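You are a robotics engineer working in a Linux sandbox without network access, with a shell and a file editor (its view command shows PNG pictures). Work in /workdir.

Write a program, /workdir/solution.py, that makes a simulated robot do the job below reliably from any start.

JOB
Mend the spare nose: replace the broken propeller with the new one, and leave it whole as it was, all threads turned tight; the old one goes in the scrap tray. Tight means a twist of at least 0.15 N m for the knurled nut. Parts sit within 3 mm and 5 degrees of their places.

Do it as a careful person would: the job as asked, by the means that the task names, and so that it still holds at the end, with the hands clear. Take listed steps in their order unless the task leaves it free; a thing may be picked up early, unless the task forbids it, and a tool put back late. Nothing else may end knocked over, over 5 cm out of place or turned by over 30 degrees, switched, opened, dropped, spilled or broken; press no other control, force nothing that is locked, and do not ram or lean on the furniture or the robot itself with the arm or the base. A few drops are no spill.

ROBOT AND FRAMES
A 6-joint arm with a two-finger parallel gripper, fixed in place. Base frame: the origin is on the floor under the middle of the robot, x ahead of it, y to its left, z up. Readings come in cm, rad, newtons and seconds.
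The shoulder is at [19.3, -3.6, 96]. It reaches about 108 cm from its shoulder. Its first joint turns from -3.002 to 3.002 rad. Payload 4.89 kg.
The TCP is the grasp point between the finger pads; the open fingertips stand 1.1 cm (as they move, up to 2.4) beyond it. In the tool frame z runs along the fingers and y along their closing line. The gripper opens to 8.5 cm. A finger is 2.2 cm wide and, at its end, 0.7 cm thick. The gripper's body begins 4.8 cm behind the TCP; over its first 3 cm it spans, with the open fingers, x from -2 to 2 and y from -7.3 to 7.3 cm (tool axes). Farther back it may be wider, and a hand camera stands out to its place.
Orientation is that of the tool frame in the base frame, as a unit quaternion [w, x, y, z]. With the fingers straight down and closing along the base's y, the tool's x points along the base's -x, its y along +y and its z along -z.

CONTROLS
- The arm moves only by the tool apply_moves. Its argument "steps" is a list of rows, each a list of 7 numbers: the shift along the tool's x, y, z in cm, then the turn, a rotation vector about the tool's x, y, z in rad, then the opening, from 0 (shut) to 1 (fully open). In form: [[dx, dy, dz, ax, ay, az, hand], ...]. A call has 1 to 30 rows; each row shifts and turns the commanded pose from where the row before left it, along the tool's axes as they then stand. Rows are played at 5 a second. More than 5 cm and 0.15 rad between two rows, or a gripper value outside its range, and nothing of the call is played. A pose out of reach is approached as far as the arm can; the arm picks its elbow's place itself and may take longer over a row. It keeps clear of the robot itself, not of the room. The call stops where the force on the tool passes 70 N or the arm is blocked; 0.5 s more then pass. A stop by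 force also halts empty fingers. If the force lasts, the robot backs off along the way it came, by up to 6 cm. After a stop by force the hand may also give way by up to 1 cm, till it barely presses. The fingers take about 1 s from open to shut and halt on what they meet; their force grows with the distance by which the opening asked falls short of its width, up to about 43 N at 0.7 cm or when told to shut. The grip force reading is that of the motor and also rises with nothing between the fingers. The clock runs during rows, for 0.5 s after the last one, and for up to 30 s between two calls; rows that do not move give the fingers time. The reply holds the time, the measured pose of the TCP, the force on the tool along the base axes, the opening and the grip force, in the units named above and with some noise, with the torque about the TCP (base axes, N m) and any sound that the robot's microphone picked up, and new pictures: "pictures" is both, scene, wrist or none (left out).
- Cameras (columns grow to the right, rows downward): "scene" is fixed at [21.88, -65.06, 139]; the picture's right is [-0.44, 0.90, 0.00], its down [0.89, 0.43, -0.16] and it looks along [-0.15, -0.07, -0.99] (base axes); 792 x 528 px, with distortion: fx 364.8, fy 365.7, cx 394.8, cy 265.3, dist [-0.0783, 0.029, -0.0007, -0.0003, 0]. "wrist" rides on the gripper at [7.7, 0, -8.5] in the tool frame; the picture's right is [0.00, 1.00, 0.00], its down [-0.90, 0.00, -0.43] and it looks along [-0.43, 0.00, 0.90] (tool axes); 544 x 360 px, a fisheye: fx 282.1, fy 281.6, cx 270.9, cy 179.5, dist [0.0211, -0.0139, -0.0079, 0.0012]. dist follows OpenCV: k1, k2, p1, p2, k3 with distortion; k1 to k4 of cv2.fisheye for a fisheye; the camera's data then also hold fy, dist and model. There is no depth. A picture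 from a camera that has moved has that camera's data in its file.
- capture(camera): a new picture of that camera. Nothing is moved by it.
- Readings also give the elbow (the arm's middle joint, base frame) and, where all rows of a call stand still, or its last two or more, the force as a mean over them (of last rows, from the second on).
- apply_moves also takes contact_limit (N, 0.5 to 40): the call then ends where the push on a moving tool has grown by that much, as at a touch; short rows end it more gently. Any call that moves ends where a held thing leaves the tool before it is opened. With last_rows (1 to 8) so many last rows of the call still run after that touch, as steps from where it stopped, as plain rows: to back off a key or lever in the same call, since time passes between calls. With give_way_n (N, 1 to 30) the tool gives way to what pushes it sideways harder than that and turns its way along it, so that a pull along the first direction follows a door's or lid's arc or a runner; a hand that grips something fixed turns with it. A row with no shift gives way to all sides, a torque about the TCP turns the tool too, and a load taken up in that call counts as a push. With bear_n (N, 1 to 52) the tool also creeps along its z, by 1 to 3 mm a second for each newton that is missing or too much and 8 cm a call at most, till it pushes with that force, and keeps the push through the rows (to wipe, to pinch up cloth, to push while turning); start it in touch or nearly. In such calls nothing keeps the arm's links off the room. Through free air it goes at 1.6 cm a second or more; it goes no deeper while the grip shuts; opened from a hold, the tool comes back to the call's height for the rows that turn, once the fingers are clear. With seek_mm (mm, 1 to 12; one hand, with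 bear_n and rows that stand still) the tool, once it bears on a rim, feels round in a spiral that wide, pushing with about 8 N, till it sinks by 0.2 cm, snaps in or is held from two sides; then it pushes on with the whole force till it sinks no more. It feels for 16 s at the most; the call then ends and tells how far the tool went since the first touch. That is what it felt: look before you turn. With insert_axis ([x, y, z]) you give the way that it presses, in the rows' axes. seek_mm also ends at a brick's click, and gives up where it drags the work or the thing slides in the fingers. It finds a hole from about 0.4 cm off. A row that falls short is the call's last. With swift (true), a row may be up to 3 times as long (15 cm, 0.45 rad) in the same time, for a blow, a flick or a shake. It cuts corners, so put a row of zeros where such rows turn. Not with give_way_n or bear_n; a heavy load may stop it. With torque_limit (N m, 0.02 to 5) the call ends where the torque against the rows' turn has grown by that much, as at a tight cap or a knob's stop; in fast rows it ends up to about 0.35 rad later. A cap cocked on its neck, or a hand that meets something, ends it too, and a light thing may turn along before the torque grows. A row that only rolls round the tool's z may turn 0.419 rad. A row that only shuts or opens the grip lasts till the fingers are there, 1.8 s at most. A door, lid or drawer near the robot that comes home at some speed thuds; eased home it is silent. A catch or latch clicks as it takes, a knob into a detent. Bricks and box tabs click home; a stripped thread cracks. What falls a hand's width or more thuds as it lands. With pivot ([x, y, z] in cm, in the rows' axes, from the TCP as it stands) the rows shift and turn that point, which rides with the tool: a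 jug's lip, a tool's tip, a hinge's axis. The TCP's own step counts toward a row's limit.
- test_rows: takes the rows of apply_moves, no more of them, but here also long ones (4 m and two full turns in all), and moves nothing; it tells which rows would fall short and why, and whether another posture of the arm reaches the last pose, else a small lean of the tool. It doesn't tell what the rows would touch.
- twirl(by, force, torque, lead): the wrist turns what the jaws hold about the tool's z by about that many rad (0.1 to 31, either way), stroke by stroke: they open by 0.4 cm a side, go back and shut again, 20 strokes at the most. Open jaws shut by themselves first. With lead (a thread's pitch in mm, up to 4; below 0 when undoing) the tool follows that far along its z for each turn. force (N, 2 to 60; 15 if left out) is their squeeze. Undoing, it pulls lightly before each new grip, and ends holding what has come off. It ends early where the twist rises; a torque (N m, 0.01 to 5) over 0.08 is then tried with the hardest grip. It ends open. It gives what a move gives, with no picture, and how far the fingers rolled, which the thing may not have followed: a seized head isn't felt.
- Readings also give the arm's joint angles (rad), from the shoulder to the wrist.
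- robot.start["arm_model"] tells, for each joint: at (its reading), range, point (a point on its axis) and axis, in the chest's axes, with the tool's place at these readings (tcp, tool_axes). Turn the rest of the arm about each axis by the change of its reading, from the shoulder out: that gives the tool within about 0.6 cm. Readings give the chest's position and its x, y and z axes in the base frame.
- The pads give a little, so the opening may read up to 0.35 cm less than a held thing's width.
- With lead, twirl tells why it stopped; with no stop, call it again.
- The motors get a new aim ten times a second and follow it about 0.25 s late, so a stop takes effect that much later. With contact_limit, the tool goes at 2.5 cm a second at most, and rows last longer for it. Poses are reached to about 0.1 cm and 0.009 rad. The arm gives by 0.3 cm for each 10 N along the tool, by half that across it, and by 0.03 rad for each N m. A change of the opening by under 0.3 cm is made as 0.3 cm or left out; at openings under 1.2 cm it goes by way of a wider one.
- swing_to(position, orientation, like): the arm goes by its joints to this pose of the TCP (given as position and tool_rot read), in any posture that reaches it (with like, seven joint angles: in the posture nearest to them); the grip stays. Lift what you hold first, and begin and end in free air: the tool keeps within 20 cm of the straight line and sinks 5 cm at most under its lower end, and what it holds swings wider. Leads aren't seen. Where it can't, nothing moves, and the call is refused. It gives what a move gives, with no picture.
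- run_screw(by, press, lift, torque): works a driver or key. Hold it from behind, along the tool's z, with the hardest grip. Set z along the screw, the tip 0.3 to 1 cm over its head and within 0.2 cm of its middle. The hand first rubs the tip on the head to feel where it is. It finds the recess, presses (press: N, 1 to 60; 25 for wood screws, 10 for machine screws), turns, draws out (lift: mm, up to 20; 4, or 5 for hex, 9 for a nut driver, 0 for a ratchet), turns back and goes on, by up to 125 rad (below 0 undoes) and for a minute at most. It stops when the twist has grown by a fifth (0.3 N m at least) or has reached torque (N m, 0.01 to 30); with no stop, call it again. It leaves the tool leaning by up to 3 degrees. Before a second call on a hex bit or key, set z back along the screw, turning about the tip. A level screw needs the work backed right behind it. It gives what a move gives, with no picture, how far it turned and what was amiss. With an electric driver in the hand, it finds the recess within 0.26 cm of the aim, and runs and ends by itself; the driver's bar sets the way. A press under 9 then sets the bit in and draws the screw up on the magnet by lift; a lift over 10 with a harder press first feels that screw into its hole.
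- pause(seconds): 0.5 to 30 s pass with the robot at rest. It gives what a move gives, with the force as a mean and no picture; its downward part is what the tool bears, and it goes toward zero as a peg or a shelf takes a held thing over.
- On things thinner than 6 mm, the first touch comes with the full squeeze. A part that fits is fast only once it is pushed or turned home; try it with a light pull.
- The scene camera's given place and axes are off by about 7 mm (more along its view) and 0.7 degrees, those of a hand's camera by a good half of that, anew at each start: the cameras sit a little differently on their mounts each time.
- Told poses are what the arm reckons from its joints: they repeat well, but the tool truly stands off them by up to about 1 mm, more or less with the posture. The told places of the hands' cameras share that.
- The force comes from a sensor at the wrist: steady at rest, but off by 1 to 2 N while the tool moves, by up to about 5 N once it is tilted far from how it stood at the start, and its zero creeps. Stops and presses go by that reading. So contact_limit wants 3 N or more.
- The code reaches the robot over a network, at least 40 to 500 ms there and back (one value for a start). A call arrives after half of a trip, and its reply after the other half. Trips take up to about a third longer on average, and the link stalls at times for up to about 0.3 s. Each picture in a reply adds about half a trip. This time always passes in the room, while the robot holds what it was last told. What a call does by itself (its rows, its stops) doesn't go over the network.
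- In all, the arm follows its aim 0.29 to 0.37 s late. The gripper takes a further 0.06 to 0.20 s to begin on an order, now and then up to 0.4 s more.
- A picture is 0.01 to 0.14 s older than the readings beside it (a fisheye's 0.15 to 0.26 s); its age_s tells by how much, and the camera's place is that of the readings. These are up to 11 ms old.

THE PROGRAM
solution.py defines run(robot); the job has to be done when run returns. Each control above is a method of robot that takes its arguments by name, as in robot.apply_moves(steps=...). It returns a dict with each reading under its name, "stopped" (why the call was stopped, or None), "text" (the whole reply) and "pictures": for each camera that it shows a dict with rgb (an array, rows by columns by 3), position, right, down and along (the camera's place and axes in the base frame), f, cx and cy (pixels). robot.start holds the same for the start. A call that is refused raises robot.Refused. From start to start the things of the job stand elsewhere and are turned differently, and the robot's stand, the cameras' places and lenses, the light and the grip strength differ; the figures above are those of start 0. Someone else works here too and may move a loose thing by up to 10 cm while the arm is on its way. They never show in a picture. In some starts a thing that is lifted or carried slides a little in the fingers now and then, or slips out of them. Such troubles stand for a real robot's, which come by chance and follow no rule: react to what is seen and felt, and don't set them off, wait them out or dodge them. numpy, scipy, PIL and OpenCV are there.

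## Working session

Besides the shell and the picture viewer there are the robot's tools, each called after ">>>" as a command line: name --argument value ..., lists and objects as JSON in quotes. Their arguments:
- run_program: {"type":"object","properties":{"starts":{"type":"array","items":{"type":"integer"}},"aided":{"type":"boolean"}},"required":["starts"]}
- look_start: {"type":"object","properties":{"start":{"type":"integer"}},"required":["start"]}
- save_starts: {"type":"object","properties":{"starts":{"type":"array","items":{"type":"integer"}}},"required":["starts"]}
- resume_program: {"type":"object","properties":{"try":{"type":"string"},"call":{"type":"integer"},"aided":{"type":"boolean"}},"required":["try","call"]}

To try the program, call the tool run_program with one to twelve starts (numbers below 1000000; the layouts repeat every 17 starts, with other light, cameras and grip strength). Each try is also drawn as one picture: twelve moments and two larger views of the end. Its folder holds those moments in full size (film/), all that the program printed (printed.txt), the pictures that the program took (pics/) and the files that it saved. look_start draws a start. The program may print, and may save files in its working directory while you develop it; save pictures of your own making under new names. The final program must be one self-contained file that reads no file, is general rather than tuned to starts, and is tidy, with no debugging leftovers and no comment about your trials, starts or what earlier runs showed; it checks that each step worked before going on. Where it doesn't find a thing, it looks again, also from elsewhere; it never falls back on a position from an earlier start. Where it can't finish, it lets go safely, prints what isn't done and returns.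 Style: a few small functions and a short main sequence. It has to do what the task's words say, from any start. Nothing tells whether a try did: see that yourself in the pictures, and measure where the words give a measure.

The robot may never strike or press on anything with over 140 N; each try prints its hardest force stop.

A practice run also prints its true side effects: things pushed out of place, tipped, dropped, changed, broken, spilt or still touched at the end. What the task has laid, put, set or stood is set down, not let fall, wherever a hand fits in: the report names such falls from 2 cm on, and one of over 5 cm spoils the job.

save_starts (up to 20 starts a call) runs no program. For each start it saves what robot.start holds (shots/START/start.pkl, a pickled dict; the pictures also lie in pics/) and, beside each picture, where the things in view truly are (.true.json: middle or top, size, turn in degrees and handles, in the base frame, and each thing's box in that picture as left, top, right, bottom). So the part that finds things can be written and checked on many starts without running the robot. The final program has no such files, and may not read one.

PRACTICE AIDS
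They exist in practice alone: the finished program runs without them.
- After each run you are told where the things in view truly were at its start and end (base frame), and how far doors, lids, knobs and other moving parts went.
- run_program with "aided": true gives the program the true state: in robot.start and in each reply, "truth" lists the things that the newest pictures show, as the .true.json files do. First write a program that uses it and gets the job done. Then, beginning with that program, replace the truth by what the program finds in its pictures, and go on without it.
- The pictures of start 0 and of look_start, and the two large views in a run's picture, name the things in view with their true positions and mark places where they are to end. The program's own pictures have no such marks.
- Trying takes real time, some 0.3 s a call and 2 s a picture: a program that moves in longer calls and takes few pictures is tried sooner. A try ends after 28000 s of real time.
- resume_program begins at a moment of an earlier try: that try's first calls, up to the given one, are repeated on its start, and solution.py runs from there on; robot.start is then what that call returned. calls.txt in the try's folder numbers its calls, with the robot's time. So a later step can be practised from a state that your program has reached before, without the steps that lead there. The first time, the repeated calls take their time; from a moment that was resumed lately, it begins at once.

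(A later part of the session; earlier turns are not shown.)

>>> run_program --starts '[102,104,108,109]' --aided true

```text
start 102: the program ran to its end; ended at 1245 s after 445 calls; force stops 0; side effects: none; picture: runs/046_start102/film.png
truly, at the start (base frame, cm): new propeller middle [27.5, -64.3, 76.5], turned -45.0 degrees; spinner cone middle [20.4, -78.4, 86.8], turned -135.0 degrees; broken propeller middle [19.5, -79.4, 83.9], turned -135.0 degrees; scrap tray top [0.9, -84.6, 74.4], turned -109.0 degrees; scrap tray middle [0.9, -84.6, 75.3], turned -109.0 degrees
truly, at the end (base frame, cm): 
truly, parts that move: brown carton right wall turns from 90 (shut) to 0 (open) degrees: 2 at the start, 2 to 2 on the way, 2 at the end; brown carton right top flap turns from 90 (shut) to 0 (open) degrees: -0 at the start, -0 to -0 on the way, -0 at the end; brown carton right bottom flap turns from 90 (shut) to 0 (open) degrees: -0 at the start, -0 to -0 on the way, -0 at the end; brown carton back wall turns from 90 (shut) to 0 (open) degrees: 178 at the start, 178 to 178 on the way, 178 at the end; brown carton back top flap turns from 90 (shut) to 0 (open) degrees: 0 at the start, 0 to 0 on the way, 0 at the end; brown carton back bottom flap turns from 90 (shut) to 0 (open) degrees: 0 at the start, 0 to 0 on the way, 0 at the end
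[126] HIGH GRIP 3.31
[166]    recovered in 40 u -14.5 v -6.2 z [74.8, 79.3] tilt 0 yaw -135.0
[188] PLACED washer u -13.0 v -0.8 z [74.8, 75.5] tilt 0 yaw -45.0
[211]    recovered in 23 u -14.6 v -1.6 z [74.8, 75.5] tilt 0 yaw -120.0
[237] PLACED washer u -11.3 v -1.2 z [73.8, 75.9] tilt 32 yaw -24.0
[262] washer: the fingers did not get hold of it
[312]    recovered in 75 u -14.6 v -1.7 z [74.8, 75.5] tilt 0 yaw -98.0
[334] PLACED knurled nut u -11.4 v 3.8 z [74.0, 76.2] tilt 33 yaw 135.0
[346] knurled nut: the fingers did not get hold of it
[388]    recovered in 54 None
[414] PLACED washer None
[442]    recovered in 28 None

start 104: the program ran to its end; ended at 1217 s after 427 calls; force stops 0; side effects: none; picture: runs/046_start104/film.png
truly, at the start (base frame, cm): new propeller middle [59.9, -31.0, 76.5], turned 0.0 degrees; spinner cone middle [64.9, -46.0, 86.8], turned -90.0 degrees; broken propeller middle [64.9, -47.3, 83.9], turned -90.0 degrees; scrap tray top [62.9, -69.5, 74.4], turned -90.0 degrees; red tape gun middle [60.3, -17.6, 76.9], turned 2.0 degrees
truly, at the end (base frame, cm): new propeller middle [59.9, -31.0, 76.5], turned 0.0 degrees; thick washer middle [50.6, -47.5, 75.1], turned -63.0 degrees; knurled nut middle [50.5, -42.7, 75.3], turned 84.0 degrees; spinner cone middle [50.6, -52.1, 77.1], turned -90.0 degrees; broken propeller middle [64.9, -47.3, 83.9], turned -90.0 degrees; scrap tray top [62.9, -69.5, 74.4], turned -90.0 degrees; red tape gun middle [60.3, -17.6, 76.9], turned 2.0 degrees; propeller leaflet middle [89.2, -51.0, 87.3], turned -95.0 degrees
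truly, parts that move: brown carton right wall turns from 90 (shut) to 0 (open) degrees: 2 at the start, 2 to 2 on the way, 2 at the end; brown carton right top flap turns from 90 (shut) to 0 (open) degrees: -0 at the start, -0 to -0 on the way, -0 at the end; brown carton right bottom flap turns from 90 (shut) to 0 (open) degrees: -0 at the start, -0 to -0 on the way, -0 at the end; brown carton back wall turns from 90 (shut) to 0 (open) degrees: 178 at the start, 178 to 178 on the way, 178 at the end; brown carton back top flap turns from 90 (shut) to 0 (open) degrees: 0 at the start, 0 to 0 on the way, 0 at the end; brown carton back bottom flap turns from 90 (shut) to 0 (open) degrees: 0 at the start, 0 to 0 on the way, 0 at the end
[115] HIGH GRIP 3.46
[143]    recovered in 28 u -14.3 v -6.2 z [74.8, 79.3] tilt 0 yaw -90.0
[165] PLACED washer u -13.0 v -1.0 z [74.8, 75.5] tilt 0 yaw 0.0
[188]    recovered in 23 u -14.4 v -1.5 z [74.8, 75.5] tilt 0 yaw -75.0
[210] PLACED washer u -11.5 v -0.7 z [73.8, 75.9] tilt 34 yaw 21.0
[228] washer: the fingers did not get hold of it
[267]    recovered in 57 u -14.4 v -1.5 z [74.8, 75.5] tilt 0 yaw -64.0
[289] PLACED knurled nut u -11.5 v 3.1 z [74.0, 76.2] tilt 32 yaw -178.0
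[301] knurled nut: the fingers did not get hold of it
[352]    recovered in 63 u -14.5 v 3.2 z [74.8, 75.8] tilt 0 yaw 84.0
[374] PLACED washer u -7.9 v 3.5 z [74.0, 74.7] tilt 0 yaw 26.0
[385] washer: something is in the way of the fingers
[424]    recovered in 50 u -14.4 v -1.6 z [74.8, 75.5] tilt 0 yaw -63.0

start 108: the program ran to its end; ended at 482 s after 189 calls; force stops 0; side effects: prop spinner on the floor; picture: runs/046_start108/film.png
truly, at the start (base frame, cm): new propeller middle [27.5, -71.4, 76.5], turned -45.0 degrees; spinner cone middle [20.4, -85.5, 86.8], turned -135.0 degrees; broken propeller middle [19.5, -86.4, 83.9], turned -135.0 degrees; scrap tray top [12.5, -96.4, 74.4], turned -127.0 degrees; red tape gun middle [37.2, -62.1, 76.9], turned -43.0 degrees; brown carton back bottom flap middle [45.1, -39.1, 75.0], turned to 0.0 degrees (shut 90.0, open 0.0); brown carton back wall middle [50.7, -44.7, 75.0], turned to 178.0 degrees (shut 90.0, open 0.0); brown carton back top flap middle [56.3, -50.3, 75.0], turned to 0.0 degrees (shut 90.0, open 0.0)
truly, at the end (base frame, cm): new propeller middle [27.5, -71.4, 76.5], turned -45.0 degrees; thick washer middle [9.1, -76.5, 75.1], turned -135.0 degrees; knurled nut middle [12.6, -73.1, 75.3], turned 44.0 degrees; broken propeller middle [19.5, -86.4, 83.9], turned -135.0 degrees; scrap tray top [12.5, -96.4, 74.4], turned -127.0 degrees; red tape gun middle [37.2, -62.1, 76.9], turned -43.0 degrees; scrap tray middle [12.5, -96.4, 75.3], turned -127.0 degrees
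truly, parts that move: brown carton back bottom flap turns from 90 (shut) to 0 (open) degrees: 0 at the start, 0 to 0 on the way, 0 at the end; brown carton back wall turns from 90 (shut) to 0 (open) degrees: 178 at the start, 178 to 178 on the way, 178 at the end; brown carton back top flap turns from 90 (shut) to 0 (open) degrees: 0 at the start, 0 to 0 on the way, 0 at the end; brown carton right wall turns from 90 (shut) to 0 (open) degrees: 2 at the start, 2 to 2 on the way, 2 at the end; brown carton right top flap turns from 90 (shut) to 0 (open) degrees: -0 at the start, -0 to -0 on the way, -0 at the end; brown carton right bottom flap turns from 90 (shut) to 0 (open) degrees: -0 at the start, -0 to -0 on the way, -0 at the end; brown carton front bottom flap turns from 90 (shut) to 0 (open) degrees: 0 at the start, 0 to 0 on the way, 0 at the end; brown carton left bottom flap turns from 90 (shut) to 0 (open) degrees: 0 at the start, 0 to 0 on the way, 0 at the end
[137] HIGH GRIP 3.43
[141] spinner cone: it slipped out of the fingers
[185] FAILED the spinner cone is nowhere to be seen

start 109: the program ran to its end; ended at 1276 s after 403 calls; force stops 0; side effects: none; picture: runs/046_start109/film.png
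truly, at the start (base frame, cm): new propeller middle [54.9, -26.0, 76.5], turned 0.0 degrees; spinner cone middle [59.9, -41.0, 86.8], turned -90.0 degrees; broken propeller middle [59.9, -42.3, 83.9], turned -90.0 degrees; scrap tray top [49.5, -59.1, 74.4], turned -87.0 degrees
truly, at the end (base frame, cm): new propeller middle [54.9, -26.0, 76.5], turned 0.0 degrees; thick washer middle [45.5, -42.4, 75.1], turned -118.0 degrees; knurled nut middle [45.5, -37.5, 75.3], turned -98.0 degrees; spinner cone middle [45.4, -47.2, 77.1], turned -90.0 degrees; broken propeller middle [59.9, -42.3, 83.9], turned -90.0 degrees; scrap tray top [49.5, -59.1, 74.4], turned -87.0 degrees; red tape gun middle [55.3, -12.6, 76.9], turned 2.0 degrees; scrap tray middle [49.5, -59.1, 75.3], turned -87.0 degrees
truly, parts that move: brown carton right top flap turns from 90 (shut) to 0 (open) degrees: -0 at the start, -0 to -0 on the way, -0 at the end; brown carton right wall turns from 90 (shut) to 0 (open) degrees: 2 at the start, 2 to 2 on the way, 2 at the end; brown carton right bottom flap turns from 90 (shut) to 0 (open) degrees: -0 at the start, -0 to -0 on the way, -0 at the end; brown carton back wall turns from 90 (shut) to 0 (open) degrees: 178 at the start, 178 to 178 on the way, 178 at the end; brown carton back top flap turns from 90 (shut) to 0 (open) degrees: 0 at the start, 0 to 0 on the way, 0 at the end; brown carton back bottom flap turns from 90 (shut) to 0 (open) degrees: 0 at the start, 0 to 0 on the way, 0 at the end
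[103] HIGH GRIP 3.47
[131]    recovered in 28 u -14.6 v -6.2 z [74.8, 79.3] tilt 0 yaw -90.0
[153] PLACED washer u -12.9 v -1.3 z [74.8, 75.5] tilt 0 yaw 0.0
[176]    recovered in 23 u -14.6 v -1.2 z [74.8, 75.5] tilt 0 yaw -90.0
[198] PLACED washer u -11.3 v -0.9 z [74.0, 75.7] tilt 29 yaw 0.0
[216] washer: the fingers did not get hold of it
[255]    recovered in 57 u -14.5 v -1.2 z [74.8, 75.5] tilt 0 yaw -132.0
[277] PLACED knurled nut u -11.4 v 4.1 z [74.0, 76.1] tilt 30 yaw 179.0
[289] knurled nut: the fingers did not get hold of it
[328]    recovered in 51 u -14.5 v 3.5 z [74.8, 75.8] tilt 180 yaw -98.0
[350] PLACED washer u -7.7 v 3.6 z [74.0, 74.7] tilt 0 yaw -42.0
[361] washer: something is in the way of the fingers
[400]    recovered in 50 u -14.5 v -1.4 z [74.8, 75.5] tilt 0 yaw -118.0
```

```bash
cd /workdir && ls && cat build.sh && wc -l src/*.py && cat src/a_vision.py
```

```text
__pycache__
build.sh
dev
pics
runs
shots
solution.py
src
start0
#!/bin/sh
cd /workdir; cat src/a_vision.py src/b_job.py "$@" > solution.py && python3 -m py_compile solution.py && wc -l solution.py
  325 src/a_vision.py
  642 src/b_job.py
  967 total
"""Mend the spare nose: cone, nut, washer and broken propeller off; new propeller, washer, nut and cone on.

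Lengths are in cm, angles in rad, places in the base frame.
"""
from collections import namedtuple
from contextlib import suppress
from itertools import combinations, islice, product

import cv2
import numpy as np
from scipy.optimize import least_squares
from scipy.spatial.transform import Rotation

# width: across the grip; seat: its underside below the shaft's tip when fitted;
# hold, mark: height over its underside of the fingertips, and of what the camera measures
Part = namedtuple("Part", "name width seat hold mark")
CONE = Part("spinner cone", 3.94, 2.5, 0.6, 1.4)
NUT = Part("knurled nut", 2.38, 1.9, 0.1, 0.8)
WASHER = Part("washer", 2.08, 2.6, 0.1, 0.7)
OLD = Part("broken propeller", 1.9, 3.6, 0.15, 1.0)
NEW = Part("new propeller", 1.9, 3.6, 0.15, 0.6)
# foot: the middle of a part's underside; run: from a propeller's hub to a whole tip
Sighting = namedtuple("Sighting", "foot run views")
BLADE = 9.1                                   # hub to the middle of an orange tip
# taper: the higher, the more like a cylinder; on its side: the tilt of its axis, where along that it is gripped,
# and how far the hand leans to right it
Shape = namedtuple("Shape", "colour radius height taper lying belly lean")
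SHAPES = {CONE: Shape("red", 1.85, 4.25, 3, 2.08, 1.0, 1.1), NUT: Shape("blue", 1.1, 0.9, 60, np.pi / 2, 0.45, 0.55)}
NOSE_HEIGHT = 13.0                            # bench to the shaft's tip
USUAL_BENCH = 75.0                            # only aims the first look
Box = namedtuple("Box", "middle heading size")
TRAY, RACK, CRADLE = (24.5, 9.5, 2.6), (17.0, 5.2, 0.8), (13.0, 13.0, 1.2)
RACK_PEGS, RACK_SPOTS = (0.75, 5.8), (-6.2, -1.6, 3.3)         # along the rack, from its middle
# hue from, hue to (degrees), least saturation (wood: over the bench's), least brightness
COLOURS = {"red": (-18, 11.5, 0.55, 0.2), "orange": (11.5, 27, 0.52, 0.4), "yellow": (30, 52, 0.8, 0.35),
           "blue": (-170, -120, 0.4, 0.1), "wood": (22, 55, 0.12, 0.55)}
UP = np.array([0.0, 0.0, 1.0])
DOWN = np.diag([-1.0, 1.0, -1.0])             # tool axes: fingers down, camera looking along +x


class Trouble(Exception):
    """A step did not come out as it should."""


class Lost(Trouble):
    """A thing was looked for everywhere, in vain."""


class Slipped(Trouble):
    """The held part has left the fingers."""


# ---------------------------------------------------------------- geometry

def way(angle):
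    return np.stack([np.cos(angle), np.sin(angle), 0.0 * angle], -1)


def bearing(vector):
    return np.arctan2(vector[1], vector[0])


def wrap(angle, period=2 * np.pi):
    return (angle + period / 2) % period - period / 2


def at(point, z):
    return np.array([point[0], point[1], z], float)


def apart(a, b):
    return np.hypot(a[0] - b[0], a[1] - b[1])


def unit(vectors):
    return vectors / np.linalg.norm(vectors, axis=-1, keepdims=True)


def turn(vector):
    return Rotation.from_rotvec(vector).as_matrix()


def facing(heading, pitch=0.0, roll=0.0):
    """Turn to a heading; pitch raises the front, roll the left side."""
    return Rotation.from_euler("ZXY", [heading, roll, -pitch]).as_matrix()


def upright(axes):
    """The nearest tool axes with the fingers straight down."""
    across = np.cross(axes[:, 2], -UP)
    return turn(across / np.sinc(np.arccos(min(1, -axes[2, 2])) / np.pi)) @ axes


def outside(box, places):
    """How far these places lie outside a box, seen from above; below zero inside it."""
    return (abs((places - box.middle) @ facing(box.heading))[..., :2] - np.array(box.size[:2]) / 2).max(-1)


def fingertips(gap):
    """How far the fingertips stand beyond the TCP."""
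    return np.interp(gap, [0, 2.1, 3.6, 5.3, 8.5], [2.43, 2.4, 2.29, 2.04, 1.1])


# ---------------------------------------------------------------- seeing

class View:
    """One picture with its camera; `mount` corrects the camera's told place and axes."""

    def __init__(self, picture, mount=np.zeros(6)):
        self.rgb = picture["rgb"]
        self.white = np.percentile(self.rgb.max(2), 80) / 255
        self.clear = np.ones(self.rgb.shape[:2])                   # what the hand does not hide
        self.clear[int(0.57 * len(self.clear)):] = 0
        self.lens = np.array([[picture["f"], 0, picture["cx"]],
                              [0, picture.get("fy", picture["f"]), picture["cy"]], [0, 0, 1.0]])
        self.dist = np.array(picture.get("dist", np.zeros(5)), float)
        self.model = cv2.fisheye if picture.get("model") == "fisheye" else cv2
        axes = np.array([picture["right"], picture["down"], picture["along"]], float).T
        self.told = np.array(picture["position"], float), Rotation.from_matrix(axes).as_matrix()
        self.remount(mount)

    def remount(self, mount):
        self.eye = self.told[0] + self.told[1] @ mount[:3]
        self.axes = self.told[1] @ turn(mount[3:])

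    def rays(self, pixels):
        flat = self.model.undistortPoints(np.array(pixels, float).reshape(-1, 1, 2), self.lens, self.dist)[:, 0]
        return unit(np.c_[flat, np.ones(len(flat))] @ self.axes.T)

    def pixels(self, points):
        local = (np.reshape(points, (-1, 1, 3)) - self.eye) @ self.axes
        local[..., 2] = np.maximum(local[..., 2], 0.01)
        pixels = self.model.projectPoints(local, np.zeros(3), np.zeros(3), self.lens, self.dist)[0]
        return pixels.reshape(*np.shape(points)[:-1], 2).astype(np.float32)

    def on_level(self, pixels, z):
        rays = self.rays(pixels)
        return self.eye + rays * (z - self.eye[2]) / np.minimum(rays[:, 2:], -0.01)

    def sample(self, points, image=None):
        """The picture, or a map of its size, at a 2-D array of points."""
        image = self.rgb if image is None else image
        return cv2.remap(image.astype(np.float32), self.pixels(points), None, cv2.INTER_LINEAR)

    def roughness(self, points):
        """How much the brightness varies over these points: little on a bare, flat patch."""
        return self.sample(points).mean(2).std() / (255 * self.white)

    def mask(self, colour):
        hue, saturation, value = cv2.split(hsv(cv2.GaussianBlur(self.rgb, (0, 0), 0.6)))
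        hue = wrap(hue, 360)
        if colour == "black":
            return (value < 0.52 * self.white) & (value * saturation < 0.09)
        if colour == "light":
            return value > 0.55 * self.white
        first, last, pale, dark = COLOURS[colour]
        if colour == "wood":
            pale += np.percentile(saturation[value > 0.7 * self.white], 30)
        return (first < hue) & (hue < last) & (saturation > pale) & (value > dark * self.white)

    def outlines(self, colour):
        mask = cv2.medianBlur(np.uint8(self.mask(colour)), 3)
        return cv2.findContours(mask, cv2.RETR_EXTERNAL, cv2.CHAIN_APPROX_SIMPLE)[0]


def hsv(rgb):
    return cv2.cvtColor(np.float32(rgb) / 255, cv2.COLOR_RGB2HSV)


def grid(centre, half, step):
    """Level square of points round the centre: rows run with y, columns with x."""
    x, y = np.meshgrid(*[np.arange(-int(half / step), int(half / step) + 1) * step] * 2)
    return centre + np.dstack([x, y, 0 * x])


def meet(views, points):
    """Where the lines of sight to these points meet, and by how much they miss each other."""
    rays = [unit(p - v.eye) for v, p in zip(views, points)]
    across = [np.eye(3) - np.outer(ray, ray) for ray in rays]
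    point = np.linalg.solve(sum(across) + 1e-9 * np.eye(3), sum(a @ v.eye for a, v in zip(across, views)))
    return point, max(np.linalg.norm(a @ (point - v.eye)) for a, v in zip(across, views))


def calibrate(views):
    """The wrist camera's mount that brings the features shared by these views onto their epipolar lines."""
    sift = cv2.SIFT_create(contrastThreshold=0.02, enable_precise_upscale=True)
    features = [sift.detectAndCompute(cv2.cvtColor(v.rgb, cv2.COLOR_RGB2GRAY), None) for v in views]
    pairs = []
    for i, j in zip(*np.triu_indices(len(views), 1)):
        (keys_i, marks_i), (keys_j, marks_j) = features[i], features[j]
        matches = cv2.BFMatcher().knnMatch(marks_i, marks_j, k=2) if min(len(keys_i), len(keys_j)) > 1 else []
        pixels = np.array([keys_i[m.queryIdx].pt + keys_j[m.trainIdx].pt
                           for m, other in matches if m.distance < 0.7 * other.distance]).reshape(-1, 4)
        pixels = pixels[np.linalg.norm(pixels[:, :2] - pixels[:, 2:], axis=1) > 3]   # not the fingers
        if len(pixels):
            a, b = views[i], views[j]
            pairs.append((a, b, a.rays(pixels[:, :2]) @ a.axes, b.rays(pixels[:, 2:]) @ b.axes))

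    def errors(mount):
        for view in views:
            view.remount(mount)
        found = [np.zeros(0)]
        for a, b, rays_a, rays_b in pairs:
            rays_a, rays_b = rays_a @ a.axes.T, rays_b @ b.axes.T
            normal_a, normal_b = np.cross(a.eye - b.eye, rays_a), np.cross(a.eye - b.eye, rays_b)
            found.append(a.lens[0, 0] * (normal_a * rays_b).sum(1) / np.sqrt((normal_a ** 2 + normal_b ** 2).sum(1)))
        return np.concatenate(found)

    mount = np.zeros(6)
    for limit, scale in ((12, 2), (2, 0.4), (1, 0.3)):
        good = abs(errors(mount)) < limit
        mount = least_squares(lambda m: np.r_[errors(m)[good], 0.5 * m[:3], 20 * m[3:]], mount,
                              loss="cauchy", f_scale=scale, x_scale=[1, 1, 1, 0.03, 0.03, 0.03]).x
    if (abs(errors(mount)) < 1).sum() < 100:
        raise Trouble("too little in the pictures to check the camera")
    return mount


def blobs(view, colour, z, least, most):
    """Middles of the compact patches of a colour whose area, taken at height z, lies within the bounds."""
    found = []
    for outline in view.outlines(colour):
        hull = cv2.convexHull(outline)
        if cv2.contourArea(outline) > max(4, 0.6 * cv2.contourArea(hull)):
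            moments = cv2.moments(hull)
            point = view.on_level([moments["m10"] / moments["m00"], moments["m01"] / moments["m00"]], z)[0]
            slant = (view.eye[2] - z) / np.linalg.norm(view.eye - point)
            if least < slant * cv2.contourArea(np.float32(view.on_level(hull, z)[:, :2])) < most:
                found.append(point)
    return found


def noses(view, z):
    """Cone-sized red patches, taken at height z, that have a yellow dome under them; likeliest first."""
    red, yellow = view.mask("red"), view.mask("yellow")
    found = []
    for point in blobs(view, "red", z, 6, 24):
        dome = grid(point - 7.5 * UP, 3, 0.25)
        found.append((view.sample(dome, yellow).sum() / (view.sample(dome, ~red).sum() + 1), point))
    return [point for share, point in sorted(found, key=lambda f: -f[0]) if share > 0.15]


def fit_shape(views, shape, middle):
    """Base, heading (from top to base) and tilt of the standing or lying shape that fits its outlines best."""
    normals, offsets = [], []
    for view in views:
        pixel, ahead = view.pixels(middle).tolist(), unit(middle - view.eye)
        rays = view.rays(max(view.outlines(shape.colour), key=lambda line: cv2.pointPolygonTest(line, pixel, True)))
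        for side in unit(np.cross(way(np.arange(24) * np.pi / 12), ahead)):
            normals.append(unit(side - ahead * max(rays @ side / (rays @ ahead))))
            offsets.append(normals[-1] @ view.eye)
    heights = np.linspace(0, shape.height, 20)
    radii = shape.radius * (1 - (heights / shape.height) ** shape.taper) ** 0.5

    def errors(pose, tilt):
        along = (normals @ facing(pose[3], tilt)[:, 2])[:, None]
        return normals @ pose[:3] + (along * heights + np.sqrt(1.0001 - along ** 2) * radii).max(1) - offsets

    fits = [(least_squares(errors, [*middle, heading], args=[tilt], loss="cauchy", f_scale=0.1), tilt)
            for heading, tilt in [(0, 0), *product(range(6), [shape.lying])]]
    fit, tilt = min(fits, key=lambda found: found[0].cost)
    return fit.x[:3], fit.x[3], tilt


def rings(view, centre, half, least, brightness=0.0):
    """Middles of grey faces with a washer's rim and hole, on the centre's level; clearest first."""
    step = max(0.04, half / 300)
    points = grid(centre, half + 1.5, step)
    image = cv2.GaussianBlur(view.sample(points), (0, 0), 0.05 / step)
    along_y, along_x = np.gradient(np.log(image + 20), step, axis=(0, 1))
    score = np.zeros(image.shape[:2], np.float32)
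    for x, y, _ in way(np.arange(12) * np.pi / 12):
        edge = np.float32(np.minimum(np.linalg.norm(x * along_x + y * along_y, axis=2), 3)) ** 0.5
        for radius, weight in ((1.03, 2), (-1.03, 2), (0.3, 1), (-0.3, 1), (0.67, -2), (-0.67, -2)):
            shift = np.array([[1, 0, -radius * x / step], [0, 1, -radius * y / step]])
            score += weight / 72 * cv2.warpAffine(edge, shift, edge.shape[::-1])
    _, saturation, value = cv2.split(hsv(cv2.blur(image, (int(1.4 / step),) * 2)))
    score *= (saturation < 0.5) & (value > brightness * view.white) & (view.sample(points, view.clear) > 0.5)
    peaks = (score > least) & (score == cv2.dilate(score, np.ones((int(2 / step),) * 2)))
    return list(points[peaks][np.argsort(-score[peaks])])


def rectangle(views, colour, size, centre, half, step=0.25):
    """The best match for a box of this colour and size on the light bench, or None."""
    points = grid(centre, half + size[0] / 2, step)
    votes, seen = 0, 1e-3
    for view in views:
        box = view.mask(colour)
        votes = votes + view.sample(points, view.clear * np.where(box, 1, -1 * view.mask("light")))
        seen = seen + view.sample(points, view.clear)
    around, matches = grid(np.zeros(3), size[0] / 2 + 3, step), []
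    for angle in np.radians(np.arange(0, 180, 1.5)):
        out = np.maximum(abs(around @ way(angle)) - size[0] / 2, abs(around @ way(angle + np.pi / 2)) - size[1] / 2)
        inside = np.clip(0.5 - out / step, 0, 1)
        border = (out < 1.5) * (1 - inside)
        score = cv2.filter2D(votes / seen, -1, inside / inside.sum() - border / border.sum(), borderType=0)
        score[apart(points.T, centre).T > half] = 0
        matches.append((score.max() / 2, points.reshape(-1, 3)[score.argmax()], angle))
    score, middle, angle = max(matches, key=lambda match: match[0])
    return Box(middle, angle, size) if score > 0.55 else None


def centre(part, points):
    """The part's middle among its marks."""
    return points[1] if part is OLD else np.mean(points, 0)


def marks(view, part, near, within):
    """Where a part may be in this view, nearest first: its middle, a propeller's two tips, or its tip and hub."""
    z = near[2]
    tips = [p for p in blobs(view, "orange", z, 0.45, 2.6) if apart(p, near) < within + BLADE]
    if part is CONE:
        found = [[p] for p in blobs(view, "red", z, 8, 20)]
    elif part is NUT:
        found = [[p] for p in blobs(view, "blue", z, 1.1, 7)]
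    elif part is WASHER:
        found = [[p] for p in rings(view, near, within, 0.88, brightness=0.45)]
    elif part is OLD:
        found = [[tip, hub] for tip in tips for hub in rings(view, tip, BLADE, 0.75)
                 if abs(apart(tip, hub) - BLADE) < 1.8 and all(apart(2 * hub - tip, p) > 2 for p in tips)]
    else:
        found = [[a, b] for a, b in combinations(tips, 2)
                 if abs(apart(a, b) - 2 * BLADE) < 2.5 and rings(view, (a + b) / 2, 1, 0.5)]
    found = [points for points in found if apart(centre(part, points), near) < within]
    return sorted(found, key=lambda points: apart(centre(part, points), near))
```

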